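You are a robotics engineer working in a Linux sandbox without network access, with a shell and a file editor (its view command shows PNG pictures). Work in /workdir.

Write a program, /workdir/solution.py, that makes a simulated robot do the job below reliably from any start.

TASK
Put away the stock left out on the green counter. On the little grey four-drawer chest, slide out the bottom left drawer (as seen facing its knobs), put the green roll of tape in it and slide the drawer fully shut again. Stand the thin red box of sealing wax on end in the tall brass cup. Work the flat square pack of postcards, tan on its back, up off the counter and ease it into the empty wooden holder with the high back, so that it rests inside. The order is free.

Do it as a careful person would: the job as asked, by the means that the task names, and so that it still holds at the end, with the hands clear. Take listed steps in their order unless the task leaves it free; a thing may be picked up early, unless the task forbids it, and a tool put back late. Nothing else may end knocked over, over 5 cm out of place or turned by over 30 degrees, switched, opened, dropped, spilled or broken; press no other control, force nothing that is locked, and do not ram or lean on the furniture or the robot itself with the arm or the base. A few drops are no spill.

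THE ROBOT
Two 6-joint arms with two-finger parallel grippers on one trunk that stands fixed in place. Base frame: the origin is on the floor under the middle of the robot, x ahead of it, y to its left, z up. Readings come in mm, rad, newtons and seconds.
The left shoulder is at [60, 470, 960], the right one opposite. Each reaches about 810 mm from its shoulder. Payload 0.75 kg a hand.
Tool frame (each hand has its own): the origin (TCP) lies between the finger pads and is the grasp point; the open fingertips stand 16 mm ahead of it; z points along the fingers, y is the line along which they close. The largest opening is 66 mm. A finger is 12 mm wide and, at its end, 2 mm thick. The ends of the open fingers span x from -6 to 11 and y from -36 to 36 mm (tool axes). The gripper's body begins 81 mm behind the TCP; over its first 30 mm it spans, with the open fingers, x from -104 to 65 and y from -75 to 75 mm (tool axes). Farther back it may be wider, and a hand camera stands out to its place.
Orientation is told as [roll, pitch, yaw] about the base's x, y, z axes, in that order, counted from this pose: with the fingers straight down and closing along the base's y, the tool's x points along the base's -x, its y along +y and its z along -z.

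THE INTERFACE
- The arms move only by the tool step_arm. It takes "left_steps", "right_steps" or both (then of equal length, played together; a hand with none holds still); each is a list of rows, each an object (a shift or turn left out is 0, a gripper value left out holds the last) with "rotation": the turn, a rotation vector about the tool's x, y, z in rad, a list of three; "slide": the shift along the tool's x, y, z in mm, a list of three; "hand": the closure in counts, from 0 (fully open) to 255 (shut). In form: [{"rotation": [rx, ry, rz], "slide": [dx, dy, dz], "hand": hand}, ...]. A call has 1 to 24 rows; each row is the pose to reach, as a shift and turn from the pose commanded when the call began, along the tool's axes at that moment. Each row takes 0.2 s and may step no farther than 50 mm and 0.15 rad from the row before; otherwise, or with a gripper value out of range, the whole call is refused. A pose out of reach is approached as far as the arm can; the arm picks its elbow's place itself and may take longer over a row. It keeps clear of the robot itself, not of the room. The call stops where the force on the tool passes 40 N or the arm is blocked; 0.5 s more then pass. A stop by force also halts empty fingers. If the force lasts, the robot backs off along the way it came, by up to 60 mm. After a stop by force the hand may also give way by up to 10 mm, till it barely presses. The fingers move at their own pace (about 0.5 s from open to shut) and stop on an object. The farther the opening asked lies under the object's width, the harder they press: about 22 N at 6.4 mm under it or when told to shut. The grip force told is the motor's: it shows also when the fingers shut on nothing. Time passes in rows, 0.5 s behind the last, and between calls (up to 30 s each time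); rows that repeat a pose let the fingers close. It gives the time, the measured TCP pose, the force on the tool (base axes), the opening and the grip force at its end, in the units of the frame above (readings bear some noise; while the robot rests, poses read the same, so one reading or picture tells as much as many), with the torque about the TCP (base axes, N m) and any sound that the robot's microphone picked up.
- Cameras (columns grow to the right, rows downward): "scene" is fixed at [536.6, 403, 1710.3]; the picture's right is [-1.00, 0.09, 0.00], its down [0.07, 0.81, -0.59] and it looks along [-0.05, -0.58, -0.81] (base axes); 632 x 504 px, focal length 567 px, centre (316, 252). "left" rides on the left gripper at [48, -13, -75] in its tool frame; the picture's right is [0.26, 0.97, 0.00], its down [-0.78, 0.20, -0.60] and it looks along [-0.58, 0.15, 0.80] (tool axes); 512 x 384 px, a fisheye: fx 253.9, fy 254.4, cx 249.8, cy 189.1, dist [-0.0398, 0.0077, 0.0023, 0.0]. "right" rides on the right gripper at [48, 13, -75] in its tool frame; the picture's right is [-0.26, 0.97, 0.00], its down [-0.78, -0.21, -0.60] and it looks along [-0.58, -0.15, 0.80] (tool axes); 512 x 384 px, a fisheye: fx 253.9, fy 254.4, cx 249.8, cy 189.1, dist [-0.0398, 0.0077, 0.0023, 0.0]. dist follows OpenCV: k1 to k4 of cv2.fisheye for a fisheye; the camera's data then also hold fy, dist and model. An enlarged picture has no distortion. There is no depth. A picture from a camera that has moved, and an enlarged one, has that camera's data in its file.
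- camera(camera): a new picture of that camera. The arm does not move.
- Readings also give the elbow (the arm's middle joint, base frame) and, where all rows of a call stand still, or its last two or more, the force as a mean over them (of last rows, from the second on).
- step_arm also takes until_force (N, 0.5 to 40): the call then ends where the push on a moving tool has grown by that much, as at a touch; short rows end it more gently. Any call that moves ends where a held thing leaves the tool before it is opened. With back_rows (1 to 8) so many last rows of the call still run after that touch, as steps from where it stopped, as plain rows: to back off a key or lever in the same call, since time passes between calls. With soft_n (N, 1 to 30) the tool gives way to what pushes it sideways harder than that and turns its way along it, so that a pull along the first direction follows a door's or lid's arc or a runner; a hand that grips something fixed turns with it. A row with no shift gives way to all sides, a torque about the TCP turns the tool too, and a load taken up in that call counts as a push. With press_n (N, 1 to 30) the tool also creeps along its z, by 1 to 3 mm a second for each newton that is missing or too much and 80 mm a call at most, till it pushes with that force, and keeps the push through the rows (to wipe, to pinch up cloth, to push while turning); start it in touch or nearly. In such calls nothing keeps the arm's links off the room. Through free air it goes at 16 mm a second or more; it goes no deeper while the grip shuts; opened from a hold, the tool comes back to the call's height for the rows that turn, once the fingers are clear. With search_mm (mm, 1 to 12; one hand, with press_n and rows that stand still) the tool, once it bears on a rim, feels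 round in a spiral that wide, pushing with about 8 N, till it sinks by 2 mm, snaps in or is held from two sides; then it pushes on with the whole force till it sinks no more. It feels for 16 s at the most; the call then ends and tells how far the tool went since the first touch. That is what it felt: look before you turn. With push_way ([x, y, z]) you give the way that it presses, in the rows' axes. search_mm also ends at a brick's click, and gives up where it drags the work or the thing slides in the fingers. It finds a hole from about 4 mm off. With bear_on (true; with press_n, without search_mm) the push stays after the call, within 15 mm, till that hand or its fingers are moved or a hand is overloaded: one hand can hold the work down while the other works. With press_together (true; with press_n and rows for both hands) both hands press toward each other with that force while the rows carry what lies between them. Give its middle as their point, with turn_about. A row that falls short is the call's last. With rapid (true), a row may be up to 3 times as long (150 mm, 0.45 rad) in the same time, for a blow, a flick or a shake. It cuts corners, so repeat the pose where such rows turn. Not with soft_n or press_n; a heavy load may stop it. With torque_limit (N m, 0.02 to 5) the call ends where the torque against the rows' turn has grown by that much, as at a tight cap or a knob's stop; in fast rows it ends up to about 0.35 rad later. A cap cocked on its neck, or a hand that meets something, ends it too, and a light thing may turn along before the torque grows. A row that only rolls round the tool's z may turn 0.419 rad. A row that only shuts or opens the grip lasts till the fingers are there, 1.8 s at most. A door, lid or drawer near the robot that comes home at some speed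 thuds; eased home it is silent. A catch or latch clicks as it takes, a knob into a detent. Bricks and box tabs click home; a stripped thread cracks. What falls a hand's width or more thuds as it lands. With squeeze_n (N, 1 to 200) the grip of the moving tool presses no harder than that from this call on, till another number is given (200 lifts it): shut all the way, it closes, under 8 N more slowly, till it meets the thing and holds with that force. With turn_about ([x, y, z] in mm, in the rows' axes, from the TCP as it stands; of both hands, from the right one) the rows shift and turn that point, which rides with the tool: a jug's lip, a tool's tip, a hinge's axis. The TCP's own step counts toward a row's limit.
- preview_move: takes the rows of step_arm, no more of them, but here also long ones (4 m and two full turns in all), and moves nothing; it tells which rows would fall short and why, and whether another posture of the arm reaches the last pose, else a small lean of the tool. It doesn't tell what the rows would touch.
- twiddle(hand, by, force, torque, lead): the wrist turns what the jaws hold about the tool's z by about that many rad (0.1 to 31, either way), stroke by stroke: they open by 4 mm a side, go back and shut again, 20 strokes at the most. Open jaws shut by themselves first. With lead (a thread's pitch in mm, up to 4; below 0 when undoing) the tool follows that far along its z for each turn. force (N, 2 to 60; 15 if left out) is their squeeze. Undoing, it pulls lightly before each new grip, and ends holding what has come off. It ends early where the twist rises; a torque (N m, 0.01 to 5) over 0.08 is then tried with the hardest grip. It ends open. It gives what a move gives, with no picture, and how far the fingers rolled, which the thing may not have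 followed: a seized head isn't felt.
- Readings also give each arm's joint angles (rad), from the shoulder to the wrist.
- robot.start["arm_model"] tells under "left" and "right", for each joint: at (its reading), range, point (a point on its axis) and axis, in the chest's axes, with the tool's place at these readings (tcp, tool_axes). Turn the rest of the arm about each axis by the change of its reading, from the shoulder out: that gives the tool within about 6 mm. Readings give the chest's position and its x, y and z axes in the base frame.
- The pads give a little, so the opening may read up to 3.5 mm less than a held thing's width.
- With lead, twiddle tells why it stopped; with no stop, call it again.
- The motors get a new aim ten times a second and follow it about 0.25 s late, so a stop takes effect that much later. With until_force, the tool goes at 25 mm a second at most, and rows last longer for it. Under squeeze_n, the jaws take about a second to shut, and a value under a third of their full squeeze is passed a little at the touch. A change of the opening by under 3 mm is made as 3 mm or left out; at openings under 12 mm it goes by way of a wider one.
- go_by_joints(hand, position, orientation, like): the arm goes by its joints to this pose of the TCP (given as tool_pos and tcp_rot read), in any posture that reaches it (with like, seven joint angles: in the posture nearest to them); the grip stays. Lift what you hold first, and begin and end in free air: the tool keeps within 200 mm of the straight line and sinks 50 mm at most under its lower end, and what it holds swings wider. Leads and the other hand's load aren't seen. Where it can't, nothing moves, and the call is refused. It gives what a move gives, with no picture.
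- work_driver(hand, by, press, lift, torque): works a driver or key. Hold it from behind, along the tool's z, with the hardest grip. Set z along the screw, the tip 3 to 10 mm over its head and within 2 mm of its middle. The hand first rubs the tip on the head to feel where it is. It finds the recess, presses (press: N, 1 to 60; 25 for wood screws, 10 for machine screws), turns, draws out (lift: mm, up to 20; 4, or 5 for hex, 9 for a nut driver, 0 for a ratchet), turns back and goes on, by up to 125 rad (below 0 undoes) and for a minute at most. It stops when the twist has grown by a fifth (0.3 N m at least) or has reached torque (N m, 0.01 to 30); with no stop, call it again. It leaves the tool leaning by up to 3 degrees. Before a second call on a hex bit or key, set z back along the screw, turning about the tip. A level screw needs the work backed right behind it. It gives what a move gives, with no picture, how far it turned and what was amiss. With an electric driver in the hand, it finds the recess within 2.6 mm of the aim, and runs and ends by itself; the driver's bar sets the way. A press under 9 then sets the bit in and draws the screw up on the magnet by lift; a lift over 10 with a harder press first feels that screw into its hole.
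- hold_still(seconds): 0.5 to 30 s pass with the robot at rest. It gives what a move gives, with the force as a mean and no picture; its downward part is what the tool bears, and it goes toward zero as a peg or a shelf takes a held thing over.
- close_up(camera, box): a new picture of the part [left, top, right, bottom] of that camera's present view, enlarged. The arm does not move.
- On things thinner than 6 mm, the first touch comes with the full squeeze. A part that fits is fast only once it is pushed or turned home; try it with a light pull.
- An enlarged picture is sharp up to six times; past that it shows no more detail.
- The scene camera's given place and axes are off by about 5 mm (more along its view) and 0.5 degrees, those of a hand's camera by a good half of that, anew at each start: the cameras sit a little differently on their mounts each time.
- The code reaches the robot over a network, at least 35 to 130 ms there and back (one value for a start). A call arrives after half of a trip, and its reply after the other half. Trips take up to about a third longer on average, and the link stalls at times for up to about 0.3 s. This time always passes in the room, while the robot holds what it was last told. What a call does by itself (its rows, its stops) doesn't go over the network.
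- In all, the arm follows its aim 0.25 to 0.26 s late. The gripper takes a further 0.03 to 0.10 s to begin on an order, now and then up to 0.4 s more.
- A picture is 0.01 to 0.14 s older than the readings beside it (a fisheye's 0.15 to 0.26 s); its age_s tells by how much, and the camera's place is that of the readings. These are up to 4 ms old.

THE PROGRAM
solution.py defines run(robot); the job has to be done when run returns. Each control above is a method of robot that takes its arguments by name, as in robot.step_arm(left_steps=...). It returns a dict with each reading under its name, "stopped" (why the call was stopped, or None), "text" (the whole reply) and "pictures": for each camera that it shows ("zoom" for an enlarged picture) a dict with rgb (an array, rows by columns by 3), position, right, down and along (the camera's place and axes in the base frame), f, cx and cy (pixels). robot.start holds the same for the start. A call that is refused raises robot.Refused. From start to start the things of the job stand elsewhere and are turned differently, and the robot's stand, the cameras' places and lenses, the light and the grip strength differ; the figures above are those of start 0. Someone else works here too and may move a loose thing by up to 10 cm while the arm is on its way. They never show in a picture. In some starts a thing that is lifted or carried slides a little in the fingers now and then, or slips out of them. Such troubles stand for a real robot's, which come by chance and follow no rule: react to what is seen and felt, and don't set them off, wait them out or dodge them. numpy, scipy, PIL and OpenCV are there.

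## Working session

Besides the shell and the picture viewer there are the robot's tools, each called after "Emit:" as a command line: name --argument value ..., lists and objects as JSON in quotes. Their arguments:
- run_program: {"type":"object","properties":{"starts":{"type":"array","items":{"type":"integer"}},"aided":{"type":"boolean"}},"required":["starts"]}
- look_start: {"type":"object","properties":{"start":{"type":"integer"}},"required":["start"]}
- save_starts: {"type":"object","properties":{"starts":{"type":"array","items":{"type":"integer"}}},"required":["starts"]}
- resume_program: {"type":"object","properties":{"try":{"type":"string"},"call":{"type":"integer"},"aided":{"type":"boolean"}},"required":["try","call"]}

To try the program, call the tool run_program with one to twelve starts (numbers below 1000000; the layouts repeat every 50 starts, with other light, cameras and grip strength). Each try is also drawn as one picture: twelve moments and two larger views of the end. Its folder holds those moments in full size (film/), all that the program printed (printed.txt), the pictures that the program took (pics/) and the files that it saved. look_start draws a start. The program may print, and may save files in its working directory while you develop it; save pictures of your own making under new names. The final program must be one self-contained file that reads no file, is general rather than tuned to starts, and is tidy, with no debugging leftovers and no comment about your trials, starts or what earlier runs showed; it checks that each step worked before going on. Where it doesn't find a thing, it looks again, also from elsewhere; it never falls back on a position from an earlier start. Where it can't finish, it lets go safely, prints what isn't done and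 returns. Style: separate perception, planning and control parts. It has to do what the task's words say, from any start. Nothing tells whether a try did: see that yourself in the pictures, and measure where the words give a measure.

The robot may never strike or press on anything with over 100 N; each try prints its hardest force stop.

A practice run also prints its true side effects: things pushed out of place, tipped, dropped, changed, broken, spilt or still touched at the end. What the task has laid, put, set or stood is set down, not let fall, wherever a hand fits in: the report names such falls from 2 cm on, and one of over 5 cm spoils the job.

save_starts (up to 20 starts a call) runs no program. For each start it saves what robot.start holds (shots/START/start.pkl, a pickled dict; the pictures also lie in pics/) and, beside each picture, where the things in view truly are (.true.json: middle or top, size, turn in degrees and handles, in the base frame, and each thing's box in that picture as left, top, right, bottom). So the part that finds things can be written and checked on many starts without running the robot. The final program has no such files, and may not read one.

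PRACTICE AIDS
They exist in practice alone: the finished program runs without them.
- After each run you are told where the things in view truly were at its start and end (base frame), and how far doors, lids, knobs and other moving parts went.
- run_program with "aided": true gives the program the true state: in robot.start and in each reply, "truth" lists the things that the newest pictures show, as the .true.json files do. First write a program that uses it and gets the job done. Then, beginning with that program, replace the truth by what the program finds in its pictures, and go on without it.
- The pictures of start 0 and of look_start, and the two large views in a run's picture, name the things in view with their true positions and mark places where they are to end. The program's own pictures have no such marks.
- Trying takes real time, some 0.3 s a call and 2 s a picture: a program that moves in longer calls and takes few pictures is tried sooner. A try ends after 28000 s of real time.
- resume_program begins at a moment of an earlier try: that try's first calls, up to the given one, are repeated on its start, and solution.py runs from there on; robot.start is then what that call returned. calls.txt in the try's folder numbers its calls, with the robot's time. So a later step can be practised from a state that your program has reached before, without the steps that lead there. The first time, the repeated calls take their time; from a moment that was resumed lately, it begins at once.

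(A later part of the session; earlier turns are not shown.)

```bash
cd /workdir/dev; wc -l parts/*.py; cat parts/p1*.py parts/p2*.py
```

```text
   115 parts/p1_geometry.py
   320 parts/p2_models.py
   382 parts/p3_perception.py
   293 parts/p4_search.py
   151 parts/p5_planning.py
   378 parts/p6_plans.py
   135 parts/p7_control.py
   343 parts/p8_job.py
  2117 total
"""Puts the stock on the shop counter away: wax into the cup, tape into the drawer, cards into the holder.

Parts, in order: geometry, the models of robot and things, perception, planning, control, the job.
Lengths are in mm, angles in rad unless a name says degrees; poses are 4 x 4 matrices in the base frame.
"""
import collections
import contextlib
import functools
import itertools

import cv2
import numpy as np
from scipy.spatial.transform import Rotation


class Setback(Exception):
    """A step did not work out; the job may look again and retry it."""


class NoRoom(Setback):
    """As things stand, no good way was found to do a step."""


class Slipped(Setback):
    """A held thing has come loose."""


class NotFound(Setback):
    """A thing was not found from any place."""


# ======================================================================================================
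# Geometry
# ======================================================================================================

X, Y, Z = np.eye(3)
inverse = np.linalg.inv


def length(vectors):
    return np.linalg.norm(vectors, axis=-1)


def unit(vectors):
    return vectors / (length(vectors)[..., None] + 1e-12)


def pose(place=(0, 0, 0), rotation=np.eye(3)):
    """A pose, or a stack of them if either argument is a stack."""
    place, rotation = np.asarray(place, float), np.asarray(rotation, float)
    result = np.zeros(np.broadcast_shapes(place.shape[:-1], rotation.shape[:-2]) + (4, 4))
    result[..., :3, :3], result[..., :3, 3], result[..., 3, 3] = rotation, place, 1
    return result


def shift(x=0, y=0, z=0):
    return pose(np.stack(np.broadcast_arrays(x, y, z), -1))


def turn(axis, angle):
    """Rotation matrices about the coordinate axis numbered 0, 1 or 2."""
    angle = np.asarray(angle, float)
    i, j = (axis + 1) % 3, (axis + 2) % 3
    result = np.zeros(angle.shape + (3, 3))
    result[..., axis, axis] = 1
    result[..., i, i] = result[..., j, j] = np.cos(angle)
    result[..., j, i], result[..., i, j] = np.sin(angle), -np.sin(angle)
    return result


def spin(axis, degrees):
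    return pose(rotation=turn(axis, np.radians(degrees)))


def carry(frame, points):
    """Points given in a frame, or in each of a stack of frames, as seen from outside it."""
    return np.asarray(points, float) @ np.swapaxes(frame[..., :3, :3], -1, -2) + frame[..., None, :3, 3]


def from_twist(twist):
    return pose(twist[:3], Rotation.from_rotvec(twist[3:]).as_matrix())


def to_twist(frame):
    return np.r_[frame[:3, 3], Rotation.from_matrix(frame[:3, :3]).as_rotvec()]


def adjoint(frame):
    """Maps a twist in the frame's axes to the same twist about the outer origin."""
    rotation = frame[:3, :3]
    return np.block([[rotation, np.cross(frame[:3, 3], rotation.T).T], [np.zeros((3, 3)), rotation]])


def apart(first, second):
    """Distance and angle between two poses."""
    twist = to_twist(inverse(first) @ second)
    return length(twist[:3]), length(twist[3:])


def between(first, last, step=6.0):
    """Evenly spaced poses along the straight way from the first (left out) to the last."""
    twist = to_twist(inverse(first) @ last)
    count = int(max(length(twist[:3]), 200 * length(twist[3:])) / step) + 1
    return np.array([first @ from_twist(twist * k / count) for k in range(1, count + 1)])


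def azimuth(vector):
    return np.degrees(np.arctan2(vector[..., 1], vector[..., 0]))


def grid(*axes):
    """All combinations of the axes' values, one array for each axis."""
    return [values.ravel() for values in np.meshgrid(*axes, indexing="ij")]


# ======================================================================================================
# Models: the robot
# ======================================================================================================

FINGERS_DOWN = np.diag([-1.0, 1, -1])
WRIST_TO_TOOL = np.array([[0.0, 0, 1], [0, 1, 0], [-1, 0, 0]])
UPPER_ARM, FOREARM, HAND_LENGTH = np.array([60.0, 0, 300]), 300.0, 199.8
JOINT_LOW = np.array([-2.95, -1.7, 0.42, -2.95, 0.2, -2.95])
JOINT_HIGH = np.array([2.95, 1.15, 3.0, 2.95, 2.12, 2.95])
FULL_GAP = 66.0
FINGERTIP = 16.0

# Sections through a finger: z, least and greatest x, least and greatest distance from the pad's plane.
FINGER = np.array([[16, -1.5, 9, 0, 2.5], [-17, -12.5, 15.5, 2, 15], [-32, -18, 18, 4, 21.5],
                   [-37, -20, 21.5, 5, 31], [-50, -25, 24, 6, 31], [-81, -30, 20, 8, 33]])


def aim(heading, pitch, roll=0):
    """Tool turned to a heading, pitched below the horizon and rolled from camera-below, all in degrees."""
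    return spin(2, heading) @ spin(1, np.asarray(pitch) - 90) @ pose(rotation=FINGERS_DOWN) @ spin(2, roll)


def finger_balls():
    balls = []
    for z in (14.5, 11, 7, 2, -4, -11, -19, -29, -41, -55, -70):
        x0, x1, y0, y1 = (np.interp(-z, -FINGER[:, 0], column) for column in FINGER.T[1:])
        radius = (y1 - y0) / 2
        balls += [(x, y0 + radius, z, radius) for x in np.linspace(x0 + 0.7 * radius, x1 - 0.7 * radius, 3)]
    return np.array(balls)


FINGER_BALLS = finger_balls()


class Arm:
    """Kinematics and bulk of one arm. The methods take stacks of joint angles or poses, too."""

    def __init__(self, side):
        self.sign = 1 if side == "right" else -1
        self.shoulder = np.array([60.0, -470 * self.sign, 960])
        right, along = unit(np.array([-0.256 * self.sign, 0.967, 0])), np.array([-0.576, -0.153 * self.sign, 0.803])
        down = unit(np.cross(along, right))
        self.camera = pose((48, 13 * self.sign, -75), np.c_[right, down, np.cross(right, down)])
        self.body = np.array([(0, y, -97, 26) for y in (-55, -28, 0, 28, 55)]
                             + [(-45, 0, -115, 20), (-82, 0, -107, 33), (48, 13 * self.sign, -90, 20),
                                (0, 0, -135, 32), (0, 0, -170, 35), (0, 0, -200, 42)], float)

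    def from_reading(self, angles):
        return np.array(angles)[[0, 1, 3, 4, 5, 6]] * [self.sign, 1, 1, self.sign, 1, self.sign]

    def chain(self, q):
        """Elbow, wrist, tool pose and the six joint axes."""
        waist = turn(2, q[..., 0])
        upper = waist @ turn(1, q[..., 1])
        fore = upper @ turn(1, q[..., 2] - np.pi / 2) @ turn(0, q[..., 3])
        hand = fore @ turn(1, q[..., 4])
        elbow = self.shoulder + upper @ UPPER_ARM
        wrist = elbow + fore[..., 0] * FOREARM
        tool = pose(wrist + hand[..., 0] * HAND_LENGTH, hand @ turn(0, q[..., 5]) @ WRIST_TO_TOOL)
        return elbow, wrist, tool, (waist[..., 2], waist[..., 1], waist[..., 1], fore[..., 0], fore[..., 1], hand[..., 0])

    def tool(self, q):
        return self.chain(q)[2]

    def jacobian(self, q):
        """The tool's twist about the base's origin for each joint."""
        elbow, wrist, _, axes = self.chain(q)
        pivots = [self.shoulder, self.shoulder, elbow, wrist, wrist, wrist]
        return np.c_[np.cross(pivots, axes), axes].T

    def solve(self, tool):
        """Joint angles for a tool pose, elbow up and wrist bent down; out of reach they break the limits."""
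        wrist = tool[..., :3, 3] - tool[..., :3, 2] * HAND_LENGTH - self.shoulder
        upper, crook = length(UPPER_ARM), np.arctan2(UPPER_ARM[0], UPPER_ARM[2])
        bend = np.arccos(np.clip((length(wrist) ** 2 - upper ** 2 - FOREARM ** 2) / (2 * upper * FOREARM), -1, 1))
        waist = np.arctan2(wrist[..., 1], wrist[..., 0])
        lean = (np.arctan2(length(wrist[..., :2]), wrist[..., 2]) - crook
                - np.arctan2(FOREARM * np.sin(bend), upper + FOREARM * np.cos(bend)))
        fore = turn(2, waist) @ turn(1, lean + bend + crook - np.pi / 2)
        rest = np.swapaxes(fore, -1, -2) @ tool[..., :3, :3] @ WRIST_TO_TOOL.T
        return np.stack([waist, lean, bend + crook, np.arctan2(rest[..., 1, 0], -rest[..., 2, 0]),
                         np.arccos(np.clip(rest[..., 0, 0], -1, 1)), np.arctan2(rest[..., 0, 1], rest[..., 0, 2])], -1)

    @staticmethod
    def leeway(q):
        """How far the joints are from their nearest limit."""
        return np.minimum(q - JOINT_LOW, JOINT_HIGH - q).min(-1)

    def hand_balls(self, gap):
        finger = FINGER_BALLS + [0, gap / 2, 0, 0]
        return np.r_[finger, finger * [1, -1, 1, 1], self.body]

    def link_balls(self, q):
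        """Centres and radii of balls that cover the upper arm and the forearm."""
        elbow, wrist = (point[..., None, :] for point in self.chain(q)[:2])
        upper, fore = np.linspace(0.5, 0.85, 3)[:, None], np.linspace(0, 0.85, 7)[:, None]
        centres = np.concatenate([self.shoulder + (elbow - self.shoulder) * upper, elbow + (wrist - elbow) * fore], -2)
        return centres, np.array([42.0] * 3 + [50] + [38] * 6)

    def dead_band(self, q):
        """How far the joints rest from their command after moving up and after moving down."""
        elbow, wrist, tool, _ = self.chain(q)
        weights = 0.9 * elbow + 0.7 * wrist + 0.8 * (wrist + 80 * tool[:3, 2]) - 2.4 * self.shoulder
        load = (weights[0] * np.cos(q[0]) + weights[1] * np.sin(q[0])) / 100
        sag = np.array([0, 5.3 + 2.2 * load, 7, 0, 1, 0])
        friction = np.array([3.2, 12.6 + 0.86 * abs(load), 9.5, 4, 4.5, 4])
        return np.array([sag - friction, sag + friction]) / 1000


ARMS = {side: Arm(side) for side in ("left", "right")}
OTHER = {"left": "right", "right": "left"}


# ======================================================================================================
# Models: the things
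# ======================================================================================================

class Shape:
    """A thing in its own frame: solids (boxes, upright tubes) and the edges that show in a picture."""

    def __init__(self):
        self.boxes, self.tubes = np.zeros((0, 2, 3)), []
        self.lines, self.rings, self.walls, self.knobs = [], [], [], []
        self.paint = np.zeros((0, 3))

    def solid(self, low, high):
        self.boxes = np.r_[self.boxes, [[low, high]]]
        return self

    def line(self, *corners):
        self.lines += [(np.array(a, float), np.array(b, float)) for a, b in zip(corners, corners[1:])]
        return self

    def frame(self, x0, x1, y0, y1, z):
        return self.line((x0, y0, z), (x1, y0, z), (x1, y1, z), (x0, y1, z), (x0, y0, z))

    def edges(self, low, high):
        for z in (low[2], high[2]):
            self.frame(low[0], high[0], low[1], high[1], z)
        for x, y in itertools.product((low[0], high[0]), (low[1], high[1])):
            self.line((x, y, low[2]), (x, y, high[2]))
        return self

    def block(self, low, high):
        return self.edges(low, high).solid(low, high)

    def knob(self, centre):
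        self.knobs.append(centre)
        return self.solid(centre - [2.5, 3, 3], centre + [KNOB_OUT, 3, 3])

    def round_solid(self, middle, inner, outer, bottom, top):
        self.tubes.append((np.array(middle, float), inner, outer, bottom, top))
        return self

    def tube(self, inner, outer, bottom, top):
        self.rings += [(outer, bottom), (outer, top)]
        self.walls.append((outer, bottom, top))
        return self.round_solid((0, 0), inner, outer, bottom, top)

    def painted(self, xs, ys, zs):
        """Marks points that show the thing's own colour from any side."""
        self.paint = np.stack(grid(xs, ys, zs), -1).astype(float)
        return self

    def outline(self, eye, step):
        """Points on the edges as seen from the eye, hidden ones included, and the edges' directions."""
        points, ways = [], []
        lines = list(self.lines)
        for radius, bottom, top in self.walls:
            if length(eye[:2]) > radius:
                for angle in np.arctan2(eye[1], eye[0]) + np.array([1, -1]) * np.arccos(radius / length(eye[:2])):
                    foot = radius * turn(2, angle)[:, 0]
                    lines.append((foot + bottom * Z, foot + top * Z))
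        for a, b in lines:
            count = max(1, int(length(b - a) / step))
            points.append(a + (b - a) * ((np.arange(count) + 0.5) / count)[:, None])
            ways.append(np.tile(unit(b - a), (count, 1)))
        circles = [(z * Z, radius, X, Y) for radius, z in self.rings]
        for centre in self.knobs:
            sight = unit((eye - centre) / KNOB_SQUASH)
            across = unit(np.cross(sight, Z))
            circles.append((centre, KNOB_RADIUS, across * KNOB_SQUASH, np.cross(sight, across) * KNOB_SQUASH))
        for centre, radius, u, v in circles:
            angles = np.linspace(0, 2 * np.pi, max(10, int(6.3 * radius / step)), endpoint=False)[:, None]
            points.append(centre + radius * (u * np.cos(angles) + v * np.sin(angles)))
            ways.append(v * np.cos(angles) - u * np.sin(angles))
        return np.concatenate(points), np.concatenate(ways)

    def skin(self):
        return self.outline(np.zeros(3), 7)[0]

    def hides(self, points, eye):
        """Which points the solids cover from the eye."""
        sight = eye - points
        sight = np.where(np.abs(sight) < 1e-6, 1e-6, sight)
        a, b = (self.boxes[:, :1] + 0.4 - points) / sight, (self.boxes[:, 1:] - 0.4 - points) / sight
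        hidden = (np.maximum(np.minimum(a, b).max(-1), 0) < np.minimum(np.maximum(a, b).min(-1), 1)).any(0)
        square = (sight[:, :2] ** 2).sum(1)
        for middle, inner, outer, bottom, top in self.tubes:
            flat, radii = points[:, :2] - middle, np.array([[inner + 0.6], [outer - 0.6]])
            mixed = (flat * sight[:, :2]).sum(1)
            root = mixed ** 2 - square * ((flat ** 2).sum(1) - radii ** 2)
            along = (np.multiply.outer([1, -1], np.sqrt(np.maximum(root, 0))) - mixed) / square
            z = points[:, 2] + along * sight[:, 2]
            hidden |= ((root > 0) & (along > 0) & (along < 1) & (z > bottom + 0.3) & (z < top - 0.3)).any((0, 1))
            along = ((bottom + top) / 2 - points[:, 2]) / sight[:, 2]
            radius = length(flat + along[:, None] * sight[:, :2])
            hidden |= (along > 0) & (along < 1) & (radius > radii[0]) & (radius < radii[1])
        return hidden

    def distance(self, points):
        """Signed distance from the solids."""
        excesses = [np.abs(points - (low + high) / 2) - (high - low) / 2 for low, high in self.boxes]
        excesses += [np.stack([np.abs(length(points[..., :2] - middle) - (inner + outer) / 2) - (outer - inner) / 2,
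                               np.abs(points[..., 2] - (bottom + top) / 2) - (top - bottom) / 2], -1)
                     for middle, inner, outer, bottom, top in self.tubes]
        excesses += [length(points - centre)[..., None] - KNOB_RADIUS for centre in self.knobs]
        return np.min([length(np.maximum(e, 0)) + np.minimum(e.max(-1), 0) for e in excesses], axis=0)


COUNTER_TOP = 860.0
COUNTER_DEPTH, COUNTER_WIDTH = 550.0, 1300.0
WAX_HALF = np.array([7.0, 54, 23])
PACK_HALF = np.array([52.5, 50, 3.5])
TAPE_INNER, TAPE_OUTER, TAPE_HALF = 14.6, 21.6, 7.5
CUP_INNER, CUP_OUTER, CUP_FLOOR, CUP_HEIGHT = 40.5, 43.0, 4.0, 100.0
HOLDER_HALF, HOLDER_WALL = np.array([62.5, 52.5]), 4.5
HOLDER_FLOOR, HOLDER_RIM, HOLDER_BACK = 5.0, 30.0, 82.5
CHEST_FRONT = -36.0
KNOB_OUT, KNOB_RADIUS, KNOB_SQUASH = 10.0, 5.8, np.array([0.7, 1, 1])
KNOB = np.array([-KNOB_OUT, 0, 34.5])
DRAWER_SIZE, DRAWER_WALL, DRAWER_FLOOR, DRAWER_RIM, DRAWER_TRAVEL = (66.0, 68.6), 2.0, 8.0, 64.0, 50.0
DRAWER_SHUT = shift(CHEST_FRONT, 38, 0)


def counter_shape():
    """From the top's front right corner: the counter, the wall, the till, the lamp and what else stands there."""
    shape = Shape().frame(0, COUNTER_DEPTH, 0, COUNTER_WIDTH, 0)
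    shape.line((100, 940, 2), (440, 940, 2), (440, 940, 82), (100, 940, 82), (100, 940, 2))
    shape.solid((0, 0, -800), (COUNTER_DEPTH, COUNTER_WIDTH, 0)).solid((560, -300, -100), (700, 1500, 900))
    shape.solid((88, 940, 0), (440, 1280, 115)).solid((330, 960, 100), (435, 1260, 215))
    shape.solid((55, 1060, 20), (88, 1170, 70))
    shape.round_solid((373, 120), 0, 85, 0, 35).solid((350, 110, 30), (458, 130, 330))
    shape.solid((220, 110, 330), (458, 130, 456)).round_solid((188, 120), 0, 38, 395, 456)
    shape.round_solid((168, 120), 0, 60, 345, 395).round_solid((160, 120), 0, 80, 300, 345)
    shape.solid((398, 350, 0), (512, 408, 270))
    return shape.round_solid((487, 480), 0, 42, 0, 70).round_solid((440, 840), 0, 25, 0, 57)


def chest_shape():
    """From the middle of the footprint, knobs toward -x; the bottom left drawer is a thing of its own."""
    front, back = CHEST_FRONT, -CHEST_FRONT
    shape = Shape().edges((front, -78, 0), (back, 78, 135)).painted((-25, 25), (-60, 0, 60), (30, 110))
    shape.solid((front, -78, 0), (back, 2, 135)).solid((front, -78, 65.5), (back, 78, 135))
    shape.solid((front, 74, 0), (back, 78, 135)).solid((back - 4, -78, 0), (back, 78, 135))
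    for y, z in ((-38, 0), (-38, 65.5), (38, 65.5)):
        shape.knob(KNOB + [front, y, z])
    return shape


def drawer_shape():
    """From the foot of the middle of the drawer's face."""
    (x, y), wall, low, high = DRAWER_SIZE, DRAWER_WALL, DRAWER_FLOOR - 3, DRAWER_RIM
    shape = Shape().edges((0, -y / 2, low), (x, y / 2, high)).knob(KNOB)
    shape.solid((0, -y / 2, low), (wall, y / 2, high)).solid((x - wall, -y / 2, low), (x, y / 2, high))
    shape.solid((0, -y / 2, low), (x, wall - y / 2, high)).solid((0, y / 2 - wall, low), (x, y / 2, high))
    return shape.solid((0, -y / 2, low), (x, y / 2, DRAWER_FLOOR))


def holder_shape():
    """From the middle of the footprint, the high back toward +y."""
    (x, y), wall = HOLDER_HALF, HOLDER_WALL
    shape = Shape().frame(-x, x, -y, y, 0).frame(-x, x, y - wall, y, HOLDER_BACK)
    shape.line((-x, y - wall, HOLDER_RIM), (-x, -y, HOLDER_RIM), (x, -y, HOLDER_RIM), (x, y - wall, HOLDER_RIM))
    for side in (-x, x):
        shape.line((side, -y, 0), (side, -y, HOLDER_RIM)).line((side, y, 0), (side, y, HOLDER_BACK))
        shape.line((side, y - wall, HOLDER_RIM), (side, y - wall, HOLDER_BACK))
    shape.solid((-x, -y, 0), (wall - x, y, HOLDER_RIM)).solid((x - wall, -y, 0), (x, y, HOLDER_RIM))
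    shape.solid((-x, -y, 0), (x, wall - y, HOLDER_RIM)).solid((-x, y - wall, 0), (x, y, HOLDER_BACK))
    return shape.solid((-x, -y, 0), (x, y, HOLDER_FLOOR)).painted((-50, -17, 17, 50), (-40, 0, 40), (18,))


def cup_shape():
    shape = Shape().tube(CUP_INNER, CUP_OUTER, 0, CUP_HEIGHT).solid((-30, -30, 0), (30, 30, CUP_FLOOR))
    return shape.painted((-22, 22), (-22, 22), (15, 50, 85))


def tape_shape():
    shape = Shape().tube(TAPE_INNER, TAPE_OUTER, -TAPE_HALF, TAPE_HALF)
    shape.rings += [(TAPE_INNER, -TAPE_HALF), (TAPE_INNER, TAPE_HALF)]
    return shape.painted((-12.8, 12.8), (-12.8, 12.8), (-4, 4))


def finger_shape(gap):
    """The straight edges of both fingers that their own camera sees against the room."""
    shape = Shape()
    corners = np.array([(-23.37, 6.2, -48), (-1.02, 0.14, 14.97), (8.64, 0.61, 16.1), (15.35, 14.58, -17)])
    for sign in (1, -1):
        shape.line(*(corners + [0, gap / 2, 0]) * [1, sign, 1])
    return shape


def stand_shape():
    """In the base frame: the robot's table, its mast and the feet of its arms."""
    shape = Shape().solid((-220, -600, 733), (180, 600, 833)).solid((-150, -40, 800), (-70, 40, 1600))
    for arm in ARMS.values():
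        shape.round_solid(arm.shoulder[:2], 0, 110, 800, 925)
    return shape


ROBOT_STAND = stand_shape()
SHAPES = {
    "counter": counter_shape(), "chest": chest_shape(), "drawer": drawer_shape(), "holder": holder_shape(),
    "cup": cup_shape(), "tape": tape_shape(),
    "wax": Shape().block(-WAX_HALF, WAX_HALF).painted((0,), (-45, -22, 0, 22, 45), (-14, 0, 14)),
    "pack": Shape().block(-PACK_HALF, PACK_HALF).painted((-42, -14, 14, 42), (-40, 0, 40), (0,)),
}
```

```bash
cd /workdir/dev; cat parts/p4*.py
```

```text
# ======================================================================================================
# Perception: finding things anywhere on the counter
# ======================================================================================================

# Lowest and highest brightness, redness and blueness, counted from the counter's own.
COLOURS = {
    "chest": ((-1.1, 0.12, -0.2), (0.5, 0.5, 0.08)),
    "holder": ((-2.2, 0.5, -0.52), (0.15, 1.4, 0.08)),
    "cup": ((-1.8, 0.05, -1.2), (0.1, 1.45, -0.27)),
    "pack": ((-0.5, 0.05, -0.35), (1.2, 1.15, 0.3)),
    "wax": ((-1.8, 0.7, -0.8), (0.3, 2.4, -0.15)),
    "tape": ((-1.2, 0.04, -0.3), (1.0, 0.55, 0.28)),
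}
# The ways a thing can rest on the counter, the usual one first, each with the turns that tell apart.
POSTURES = {
    "chest": [(np.eye(4), range(-20, 21, 5))],
    "holder": [(np.eye(4), range(0, 360, 6))],
    "cup": [(np.eye(4), [0])],
    "pack": [(shift(z=PACK_HALF[2]), range(0, 180, 6))],
    "wax": [(shift(z=WAX_HALF[2]), range(0, 180, 6)), (shift(z=WAX_HALF[0]) @ spin(1, 90), range(0, 180, 6)),
            (shift(z=WAX_HALF[1]) @ spin(0, 90), range(0, 180, 15))],
    "tape": [(shift(z=TAPE_HALF), [0]), (shift(z=TAPE_OUTER) @ spin(0, 90), range(0, 180, 15))],
}
# Where the stock belongs: the container, the height of its floor, and the x, y, yaws, tilts and turns it may rest at.
HOMES = {
    "wax": ("cup", CUP_FLOOR, range(-12, 13, 8), range(-12, 13, 8), range(0, 180, 15), (-25, 0, 25), [spin(0, 90)]),
    "tape": ("drawer", DRAWER_FLOOR, range(10, 57, 6), range(-21, 22, 7), range(0, 180, 15), (0, 90), [np.eye(4)]),
    "pack": ("holder", HOLDER_FLOOR, (-3, 3), range(-8, 41, 4), [90], range(10, 171, 5), [np.eye(4), spin(2, 90)]),
}
EVEN_SUPPORT = 0.33
REFUTED, ENOUGH_EVIDENCE, GOOD_EVIDENCE, AMPLE_EVIDENCE = -0.06, 0.12, 0.22, 0.7
NEARBY = 140.0
SQUARE = np.array([15, 15, 0, 0, 0, 0.005])

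# A pose in the parent's frame (None is the base), and the doubt about it; the arguments of Belief.put.
Place = collections.namedtuple("Place", "where doubt parent", defaults=(ON_COUNTER, None))


@functools.cache
def berths(name):
    """Poses, in its container's frame, in which a thing can rest on that container's floor."""
    container, floor, *ranges, turns = HOMES[name]
    x, y, yaw, tilt = grid(*ranges)
    poses = np.concatenate([shift(x, y) @ spin(2, yaw) @ spin(1, tilt) @ turned for turned in turns])
    skins = carry(poses, SHAPES[name].skin)
    lifts = floor - skins[..., 2].min(-1)
    fitting = SHAPES[container].distance(skins + (lifts[:, None, None] + 3) * Z).min(-1) > 1.5
    return (shift(z=lifts) @ poses)[fitting]


def find_counter(belief, views, xs, ys):
    """Places the counter, which stands square in front of the robot, at the best of these spots for its corner."""
    spots = np.stack(grid(xs, ys, [COUNTER_TOP]), -1)
    scores, tiles = np.zeros(len(spots)), spots[:, 0] // 50 * 1000 + spots[:, 1] // 50
    for view, tile in itertools.product(views, np.unique(tiles)):
        group = spots[tiles == tile]
        points, ways = own_outline(view, SHAPES["counter"], pose(group.mean(0)))
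        pixels = view.project(points + (group - group.mean(0))[:, None])
        match = view.edge_match(pixels, view.normals(points, ways), 3)
        lengthwise = np.abs(ways[:, 1]) > 0.5
        shown = ~view.lookup(view.blind, pixels[:, lengthwise])
        scores[tiles == tile] += match[:, lengthwise].sum(1) / (shown.sum(1) + 20) + match[:, ~lengthwise].sum(1) / 50
    belief.put("counter", pose(spots[scores.argmax()]), SQUARE)


def relative_tones(belief, view):
    """The picture's tones less those of the bare counter in it, or None if hardly any of that shows."""
    top = carry(belief["counter"], np.stack(grid(np.arange(10, 400, 15), np.arange(100, 940, 15), [0.5]), -1))
    top = top[view.shows(top)]
    bare = top[uncovered(view, top, belief.places(), None)]
    tones = cv2.blur(view.tones, (3, 3))
    return tones - np.median(view.lookup(tones, view.project(bare)), axis=0) if len(bare) > 15 else None


class Search:
    """Weighs and seeks things in pictures taken at one time, by their colours and their edges."""

    def __init__(self, belief, views):
        self.belief, self.views = belief, views
        self.tones = {view: relative_tones(belief, view) for view in views}

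    def coloured(self, view, name):
        low, high = COLOURS[name]
        return ((self.tones[view] > low) & (self.tones[view] < high)).all(-1)

    def evidence(self, name, by_colour=True):
        """Fits a thing to the pictures; above zero they speak for its pose, below zero against it."""
        total = 0.0
        for view in self.views:
            sighting = fit(self.belief, view, [name], reaches=(5, 2)).get(name)
            if sighting is None:
                continue
            merit = sighting.support
            if by_colour and self.tones[view] is not None:
                points = carry(self.belief[name], SHAPES[name].paint)
                points = points[view.shows(points) & uncovered(view, points, self.belief.places(), name)]
                if len(points) > 2:
                    merit *= min(1, 0.3 + view.lookup(self.coloured(view, name), view.project(points)).mean())
            breadth = np.linalg.eigvalsh(np.cov(view.project(sighting.points).T))[0]
            total += sighting.share * min(1, len(sighting.points) / 25) * min(1, breadth / 16) * (merit - EVEN_SUPPORT)
        return total

    def weigh(self, name, place=None):
        """The evidence for a thing's believed place, or for another, and that place refined; the belief is kept."""
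        before = self.belief.save()
        if place:
            self.belief.put(name, *place)
        parent = self.belief.parent(name)
        for view in self.views if parent else ():
            best_fit(self.belief, view, [name])
        evidence = self.evidence(name)
        place = Place(self.belief.within_parent(name), LET_GO if parent else ON_COUNTER, parent)
        self.belief.restore(before)
        return evidence, place

    def choose(self, name, places):
        """Puts a thing at the likeliest of these places, the first being favoured, and gives the evidence for it."""
        before, outcomes = self.belief.save(), []
        for place in places:
            self.belief.restore(before)
            self.belief.put(name, *place)
            for view in self.views:
                best_fit(self.belief, view, [name])
            outcomes.append((self.evidence(name, by_colour=False) - 0.08 * bool(outcomes), self.belief.save()))
            if outcomes[0][0] > AMPLE_EVIDENCE / 2:
                break
        evidence, after = max(outcomes, key=lambda outcome: outcome[0])
        self.belief.restore(after)
        return evidence

    def seek(self, name, tumbled):
        """The best evidence for any resting place of a thing, and that place; places far from the last count less."""
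        belief = self.belief
        last = belief[name][:3, 3] if name in belief.ties else None
        places = [Place(where) for view in self.views if self.tones[view] is not None
                  for posture in POSTURES[name][:None if tumbled else 1]
                  for where in self._candidates(view, name, *posture)]
        if tumbled and belief.knows(HOMES[name][0]):
            places += [place for view in self.views for place in self._berths(view, name)]
        outcomes = [(0.0, None)]
        for evidence, place in (self.weigh(name, place) for place in places):
            point = (belief[place.parent] @ place.where if place.parent else place.where)[:3, 3]
            outcomes.append((evidence - 0.15 * (last is not None and length((point - last)[:2]) > NEARBY), place))
        return max(outcomes, key=lambda outcome: outcome[0])

    def _berths(self, view, name, count=3):
        view.pose = self.belief[view.camera + " camera"]
        container = HOMES[name][0]
        frame = self.belief[container]
        walls = {part: self.belief[part] for part in (container, self.belief.parent(container)) if part}
        if not view.shows(carry(frame, SHAPES[container].skin)).any():
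            return []
        scores = []
        for where in berths(name):
            points, ways = own_outline(view, SHAPES[name], frame @ where)
            seen = view.shows(points) & uncovered(view, points, walls, name)
            match = view.edge_match(view.project(points), view.normals(points, ways), 2.5 / view.pixel_size(frame[:3, 3]))
            scores.append(match[seen].sum() / (seen.sum() + 0.2 * len(seen)))
        return [Place(berths(name)[best], LET_GO, container) for best in np.argsort(scores)[::-1][:count]]

    def _candidates(self, view, name, posture, yaws, count=3):
        view.pose = self.belief[view.camera + " camera"]
        spots = carry(self.belief["counter"], np.stack(grid(np.arange(0, 520, 4), np.arange(60, 940, 4), [0]), -1))
        hidden = view.blind.copy()
        others = {other: where for other, where in self.belief.places().items() if other != name}
        for other, where in others.items():
            if other != "counter":
                hidden |= view.silhouette(SHAPES[other], where)
        coloured = self.coloured(view, name) & ~hidden
        probes = posture[:3, 3] + np.array([[-18, 0, 0], [0, 0, 0], [18, 0, 0]]) if name == "tape" else \
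            carry(posture, SHAPES[name].paint.mean(0, keepdims=True))
        spots = spots[view.lookup(coloured, view.project(spots[:, None] + probes)).any(1)]
        for other, where in others.items():
            spots = spots[SHAPES[other].distance(carry(inverse(where), spots + 15 * Z)) > 6]
        found = [entry for yaw in yaws
                 for entry in self._score(view, SHAPES[name], spin(2, yaw) @ posture, spots, coloured, hidden)]
        chosen = []
        for _, where in sorted(found, key=lambda entry: -entry[0]):
            if len(chosen) < count and all(max(np.array(apart(where, other)) / (15, 0.3)) > 1 for other in chosen):
                chosen.append(where)
        return chosen

    @staticmethod
    def _score(view, shape, posture, spots, coloured, hidden):
        """The best spot for a posture, and its score, in each part of the counter that has the thing's colour."""
        pixels = view.project(spots[:, None] + carry(posture, shape.paint))
        share = view.lookup(coloured, pixels).mean(1) / np.maximum(1 - view.lookup(hidden, pixels).mean(1), 0.4)
        spots, share = spots[share > 0.65], share[share > 0.65]
        tiles = spots[:, 0] // 80 * 1000 + spots[:, 1] // 80
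        for tile in np.unique(tiles):
            group = spots[tiles == tile]
            middle = group.mean(0)
            points, ways = own_outline(view, shape, pose(middle) @ posture, spacing=7)
            match = view.edge_match(view.project(points + (group - middle)[:, None]), view.normals(points, ways),
                                    3.5 / view.pixel_size(middle))
            scores = match.mean(1) + 0.2 * share[tiles == tile]
            yield scores.max(), pose(group[scores.argmax()]) @ posture


class Eyes:
    """Takes pictures and keeps the belief in line with them."""

    def __init__(self, robot, belief):
        self.robot, self.belief = robot, belief
        self.tumbled = set()

    def first_look(self):
        """Finds the counter and the things in the start's pictures and calibrates the hand cameras on the fingers."""
        belief, pictures = self.belief, self.robot.start["pictures"]
        for side in ARMS:
            best_fit(belief, View(side, pictures[side], belief), [side])
        views = [View(camera, pictures[camera], belief) for camera in ("scene", *ARMS)]
        untouched = belief.save()
        find_counter(belief, views[:1], np.arange(150, 450, 5), np.arange(-900, -350, 5))
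        self.take_in(views[:1], COLOURS)
        self.track(views[1:])
        x, y = belief["counter"][:2, 3]
        find_counter(belief, views, x + np.arange(-72, 73, 4), y + np.arange(-150, 150, 4))
        places = belief.places()
        belief.restore(untouched)
        for name, where in places.items():
            belief.put(name, where, SQUARE if name == "counter" else ON_COUNTER)
        self.take_in(views, COLOURS)

    def look(self, *cameras, closely=None):
        """Looks with the cameras and gives the views; "close-up" is the scene camera enlarged on a point."""
        views = [self.view(camera, closely) for camera in cameras]
        self.take_in(views)
        return views

    def look_for(self, name, *cameras, closely=None):
        """Like look, but seeks one thing all over the pictures and gives the evidence for where it then is."""
        return self.take_in([self.view(camera, closely) for camera in cameras], [name])[name]

    def locate(self, views, name, places):
        """Settles where a thing is that doesn't simply lie on the counter; see Search.choose."""
        return Search(self.belief, views).choose(name, places)

    def view(self, camera, closely=None):
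        if camera != "close-up":
            return View(camera, self.robot.camera(camera=camera)["pictures"][camera], self.belief)
        whole = View("scene", self.robot.start["pictures"]["scene"], self.belief)
        half = np.minimum(np.array([175, 140]) / whole.pixel_size(closely), whole.size / 2)
        middle = np.clip(whole.project(closely), half, whole.size - half)
        reply = self.robot.close_up(camera="scene", box=[int(edge) for edge in np.r_[middle - half, middle + half]])
        return View("scene", reply["pictures"]["zoom"], self.belief)

    def track(self, views):
        """Fits all known things to each picture, leaving out those that it doesn't bear out; gives their names."""
        belief, doubtful = self.belief, set()
        for view in views:
            before = belief.save()
            parts = best_fit(belief, view, list(belief.places()))
            weak = {name for name, part in parts.items() if part.support < EVEN_SUPPORT}
            if weak:
                belief.restore(before)
                best_fit(belief, view, [name for name in parts if name not in weak])
            doubtful |= weak
        return doubtful

    def take_in(self, views, watch=()):
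        """Updates the belief. Watched, doubtful and missing things are sought anew; gives the evidence for each."""
        belief, before = self.belief, self.belief.save()
        doubtful = self.track(views)
        search, evidence, changes = Search(belief, views), {}, {}
        for name in COLOURS:
            if name not in watch and (belief.parent(name) or belief.knows(name) and name not in doubtful):
                continue
            evidence[name], place = search.weigh(name) if name in belief.ties else (0.0, None)
            if name not in watch and belief.knows(name) and evidence[name] > REFUTED:
                continue
            enough = ENOUGH_EVIDENCE if name in watch else GOOD_EVIDENCE
            better, elsewhere = search.seek(name, name in self.tumbled)
            if better > max(enough, 1.15 * evidence[name] + 0.04):
                evidence[name], changes[name] = better, elsewhere
                belief.put(name, *elsewhere)
            elif evidence[name] > enough and name in belief.missing:
                changes[name] = place
                belief.put(name, *place)
            elif evidence[name] < REFUTED and belief.knows(name):
                changes[name] = None
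                belief.missing.add(name)
        if changes:
            belief.restore(before)
            for name, place in changes.items():
                if place:
                    belief.put(name, *place)
                else:
                    belief.missing.add(name)
            self.track(views)
        return evidence
```

```bash
cd /workdir/dev; cat parts/p8*.py
```

```text
# ======================================================================================================
# The job
# ======================================================================================================

ATTEMPTS, ROUNDS = 4, 2
GOOD_MERIT = 92
DRAG_PRESS = 4.0
NUDGED = np.array([1.5, 1.5, 0, 0, 0, 0.015])
IN_FINGERS = np.array([2, 0.5, 2, 0.015, 0.05, 0.015])
SLID_IN_FINGERS = np.array([6, 0.7, 6, 0.02, 0.12, 0.02])
ON_RUNNERS = np.array([3, 0.3, 0.3, 0.002, 0.002, 0.002])


class Job:
    """The chores. Each goes by the present state of things, so it can be taken up again after a setback."""

    def __init__(self, robot):
        self.robot, self.belief = robot, Belief(robot.start)
        self.eyes = Eyes(robot, self.belief)
        self.eyes.first_look()
        self.hands = {side: Hand(robot, self.belief, side) for side in ARMS}

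    def work(self, chores):
        """Does the chores, going over them again if need be, and gives the names of those that are left."""
        for _ in range(ROUNDS):
            left = [name for name, chore in chores.items() if not self.attempt(chore)]
            if not left:
                break
        return left

    def attempt(self, chore):
        for count in range(ATTEMPTS):
            try:
                chore()
                return True
            except (Setback, self.robot.Refused) as setback:
                print(f"Setback: {setback}.")
                self.recover(keep_hold=count % 2 == 0 and not isinstance(setback, (NoRoom, NotFound)))
                if isinstance(setback, NotFound):
                    break
        return False

    def recover(self, keep_hold):
        """Notes what was lost, gets the hands clear and, unless told to keep it, lays down what they hold."""
        for side, hand in self.hands.items():
            with contextlib.suppress(Setback, self.robot.Refused):
                if self.belief.held(side) and hand.gap < EMPTY_GAP:
                    self.give_up(self.belief.held(side))
                if hand.gripping and not self.belief.held(side):
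                    hand.open(hand.gap + 14)
                if not hand.resting:
                    self.withdraw(hand)
        for side, hand in self.hands.items():
            with contextlib.suppress(Setback, self.robot.Refused):
                if self.belief.held(side) and not keep_hold:
                    self.put_down(hand)

    # ---- Chores

    def stow_wax(self):
        belief = self.belief
        if not self.awaits("wax"):
            return
        self.find("cup")
        hand = self.holding("wax") or self.pick("wax", self.with_room("wax", plan_wax_grasp))
        self.lower(hand, "cup", lambda: plan_wax_setting(belief, hand.side))
        self.let_go(hand, hand.gap + 10)
        self.confirm(hand, "wax")

    def stow_tape(self):
        belief = self.belief
        if not self.awaits("tape"):
            return
        self.slide_drawer(DRAWER_TRAVEL)
        hand = self.holding("tape") or self.pick("tape", self.with_room("tape", plan_tape_grasp))
        if hand.gap > TAPE_OUTER + TAPE_HALF:
            hand = self.hand_over(hand)
        self.lower(hand, "drawer", lambda: plan_posting(belief, hand.side))
        self.let_go(hand, hand.gap + 6)
        self.confirm(hand, "tape")

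    def stow_pack(self):
        belief = self.belief
        if not self.awaits("pack"):
            return
        self.find("holder")
        hand = self.holding("pack") or self.peel_pack(*self.with_room("pack", plan_pack_grasp))
        self.lower(hand, "holder", lambda: plan_pack_setting(belief, hand.side)[0])
        _, gap, tipping = plan_pack_setting(belief, hand.side)
        self.let_go(hand, gap)
        hand.move(*(belief["holder"] @ tool for tool in tipping), step=3, within=None)
        self.confirm(hand, "pack")

    def shut_drawer(self):
        self.slide_drawer(0)

    def clear_hands(self):
        for side, hand in self.hands.items():
            if self.belief.held(side):
                self.put_down(hand)
        self.rest()

    # ---- Skills

    def slide_drawer(self, extension):
        belief = self.belief
        if "drawer" not in belief.ties:
            self.find("chest")
            belief.put("drawer", DRAWER_SHUT, 0.2 * ON_RUNNERS, "chest")
        if abs(drawer_extension(belief) - extension) < 3:
            return
        grasp = self.with_room("tape", lambda belief, least=0: plan_knob_grasp(belief, extension, least))
        hand = self.reach("drawer", grasp)
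        self.grip(hand, grasp, force=10)
        try:
            hand.move(belief["chest"] @ drawer_at(extension + (2 if extension else -4)) @ grasp.grip, step=3, within=None)
        finally:
            self.leave_knob(hand, grasp)
        if abs(drawer_extension(belief) - extension) >= 3:
            raise Setback("the drawer has not slid all the way")

    def leave_knob(self, hand, grasp):
        """Lets go of the knob and sees how far the drawer is out."""
        belief = self.belief
        felt = DRAWER_SHUT[0, 3] - (inverse(belief["chest"]) @ hand.tool @ inverse(grasp.grip))[0, 3]
        poses = drawer_at([np.clip(felt, 0, DRAWER_TRAVEL), *np.linspace(0, DRAWER_TRAVEL, 7)])
        belief.put("drawer", poses[0], ON_RUNNERS, "chest")
        belief.loosen("chest", NUDGED)
        hand.open(KNOB_GAP)
        hand.move(backed(hand.tool, 45), step=10, within=None)
        views = self.eyes.look(hand.side, "close-up", closely=middle_of(belief, "drawer"))
        self.eyes.locate(views, "drawer", [Place(where, ON_RUNNERS, "chest") for where in poses])

    def hand_over(self, giver):
        """Passes the tape to the other hand, which takes it by its faces and so fits into the drawer with it."""
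        self.rest()
        showing, grasp = plan_handover(self.belief, giver.side)
        giver.travel(showing)
        self.check_load(giver)
        taker = self.take("tape", grasp)
        giver.open()
        giver.move(backed(giver.tool, 50), step=12, within=None)
        self.rest()
        self.check_load(taker)
        return taker

    def peel_pack(self, grasp, lifted, grip):
        """Hooks a finger under the pack's overhang, tips the pack up on its far edge and takes it by its faces."""
        hand = self.reach("pack", grasp, (35, 14))
        pack = self.belief["pack"]
        self.eyes.tumbled.add("pack")
        hand.shut(6)
        self.belief.put("pack", inverse(grip), SLID_IN_FINGERS, hand.side)
        with contextlib.suppress(Slipped):
            hand.move(pack @ lifted, step=4, within=None)
        hand.shut()
        hand.move(raised(pack @ lifted, 25), within=None)
        self.check_load(hand)
        return hand

    def drag_pack(self):
        belief = self.belief
        planned, (side, tools) = belief["pack"], plan_pack_drag(belief)
        hand = self.hands[side]
        hand.open(DRAG_GAP)
        hand.travel(raised(tools[0], 40))
        for height in (8, -DRAG_PRESS):
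            self.eyes.look(side)
            self.insist("pack", planned)
            hand.move(raised(tools[0], height), step=3, within=2 if height > 0 else None)
        try:
            hand.move(*raised(tools[1:], -DRAG_PRESS), step=4, within=None)
        finally:
            belief.put("pack", tools[-1] @ inverse(tools[0]) @ planned)
            belief.missing.add("pack")
        hand.move(raised(tools[-1], 40), within=None)

    def with_room(self, name, plan):
        """The plan's outcome; where it finds no good way, the named thing is first moved to a handier place."""
        self.rest()
        try:
            return plan(self.belief, GOOD_MERIT)
        except NoRoom:
            if self.belief.knows(name) and not self.belief.parent(name):
                with contextlib.suppress(NoRoom):
                    self.make_handy(name)
        self.rest()
        return plan(self.belief)

    def make_handy(self, name):
        if name == "pack":
            self.drag_pack()
        else:
            grasp = plan_wax_lift(self.belief) if name == "wax" else plan_tape_grasp(self.belief, any_arm=True)
            self.put_down(self.pick(name, grasp))
        self.find(name)

    def pick(self, name, grasp):
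        hand = self.take(name, grasp)
        hand.move(raised(hand.tool, 35), within=None)
        self.check_load(hand)
        return hand

    def take(self, name, grasp):
        hand = self.reach(name, grasp)
        self.grip(hand, grasp)
        self.belief.put(name, inverse(grasp.grip), IN_FINGERS, hand.side)
        self.eyes.tumbled.add(name)
        return hand

    def reach(self, name, grasp, stops=(STAND_OFF, 22)):
        """Brings the open fingers round a thing in stages, looking at it after each."""
        belief, hand = self.belief, self.hands[grasp.side]
        planned = belief[name]
        hand.open(grasp.gap)
        hand.travel(backed(planned @ grasp.grip, stops[0]))
        for back in (*stops[1:], 0, 0):
            self.eyes.look(hand.side, *["close-up"] * (back == stops[1]), closely=planned[:3, 3])
            self.insist(name, planned)
            hand.move(backed(belief[name] @ grasp.grip, back), step=6 if back else 4, within=4 if back else 1.5)
        return hand

    def lower(self, hand, target, plan):
        """Brings a held thing through the tool poses, in the target's frame, that the plan gives."""
        belief, name = self.belief, self.belief.held(hand.side)
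        self.rest()
        planned = belief[target]
        hand.travel(planned @ plan()[0])
        self.check_load(hand, planned[:3, 3])
        self.insist(target, planned)
        stages, hold = plan(), belief.within_parent(name)
        hand.travel(belief[target] @ stages[0])
        for count, stage in enumerate(stages[1:], 2):
            self.check_load(hand, planned[:3, 3])
            self.insist(target, planned)
            slide = inverse(belief.within_parent(name)) @ hold
            if length(carry(slide, SHAPES[name].skin) - SHAPES[name].skin).max() > 9:
                raise Setback(f"the {name} has slid in the fingers")
            hand.move(belief[target] @ stage, step=4, within=2 if count < len(stages) else None)

    def put_down(self, hand):
        tool = plan_put_down(self.belief, hand.side)
        hand.travel(raised(tool, 40))
        self.check_load(hand)
        hand.move(raised(tool, 10))
        hand.move(tool, step=3, within=None)
        self.let_go(hand, hand.gap + 12)
        self.withdraw(hand)

    def let_go(self, hand, gap):
        name = self.belief.held(hand.side)
        self.belief.put(name, self.belief[name], LET_GO)
        hand.open(gap, rows=4)

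    def withdraw(self, hand):
        hand.move(plan_way_out(self.belief, hand.side), within=None)

    def rest(self):
        """Takes the empty hands out of the way."""
        for side, hand in self.hands.items():
            if not hand.resting and not self.belief.held(side):
                hand.travel(plan_rest(self.belief, side))
                hand.open()
                hand.resting = True

    # ---- Looking and checking

    def holding(self, name):
        return self.hands.get(self.belief.parent(name))

    def awaits(self, name):
        """Whether a thing is still to be put away; if so, it is held or has just been seen."""
        if not self.belief.parent(name):
            self.find(name)
        return self.belief.parent(name) != HOMES[name][0]

    def find(self, name):
        """Makes sure where a thing is: by a look over the counter, else closely, else by a search from elsewhere."""
        belief = self.belief
        spots = search_spots(belief, name)
        self.rest()
        if self.eyes.look_for(name, "scene", "close-up", *ARMS, closely=spots[0]) > AMPLE_EVIDENCE:
            return
        for spot in spots:
            if not belief.knows(name):
                self.look_closely(name, spot)
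            if belief.knows(name) and self.look_closely(name, middle_of(belief, name)) > GOOD_EVIDENCE:
                return
            belief.missing.add(name)
        raise NotFound(f"the {name} is not to be seen")

    def look_closely(self, name, point):
        side, tool = plan_lookout(self.belief, point)
        if not self.hands[OTHER[side]].resting:
            self.rest()
        self.hands[side].travel(tool)
        return self.eyes.look_for(name, side, "close-up", closely=point)

    def confirm(self, hand, name):
        """Withdraws the hand that has let go of a thing, and makes sure that the thing is in its place."""
        belief, container = self.belief, HOMES[name][0]
        self.withdraw(hand)
        belief.put(name, inverse(belief[container]) @ belief[name], LET_GO, container)
        if self.eyes.look_for(name, hand.side, "close-up", closely=middle_of(belief, name)) < GOOD_EVIDENCE:
            self.give_up(name)
        if self.awaits(name):
            raise Setback(f"the {name} is not in the {container}")

    def give_up(self, name):
        """Notes that a thing is no longer known to be where it was, but may have fallen from there."""
        where = self.belief[name]
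        self.belief.put(name, shift(*where[:2, 3], COUNTER_TOP) @ POSTURES[name][0][0])
        self.belief.missing.add(name)

    def insist(self, name, planned):
        """Breaks off an approach if a thing is no longer where it was when the approach was planned."""
        distance, angle = apart(planned, self.belief[name])
        if not self.belief.knows(name) or distance > 15 or angle > 0.15:
            raise Setback(f"the {name} has moved")

    def grip(self, hand, grasp, force=200):
        if abs(hand.shut(force) - grasp.width + 1) > 4.5:
            hand.open(grasp.gap)
            raise Setback("the fingers did not meet what they should")

    def check_load(self, hand, closely=None):
        """Sees how a held thing sits in the fingers."""
        belief, name = self.belief, self.belief.held(hand.side)
        held = belief.within_parent(name)
        belief.loosen(name, 0.5 * IN_FINGERS)
        views = self.eyes.look(hand.side, "close-up", closely=belief[name][:3, 3] if closely is None else closely)
        swung = inverse(pinch(8)) @ spin(1, [0, -15, 15, -30, 30, -50, 50, -70, 70]) @ pinch(8) @ held
        self.eyes.locate(views, name, [Place(held, IN_FINGERS, hand.side),
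                                       *(Place(where, SLID_IN_FINGERS, hand.side) for where in swung)])


def run(robot):
    job = Job(robot)
    chores = {"the wax in the cup": job.stow_wax, "the tape in the drawer": job.stow_tape,
              "the drawer shut": job.shut_drawer, "the postcards in the holder": job.stow_pack,
              "the hands clear": job.clear_hands}
    for name in job.work(chores):
        print(f"Not done: {name}.")
```

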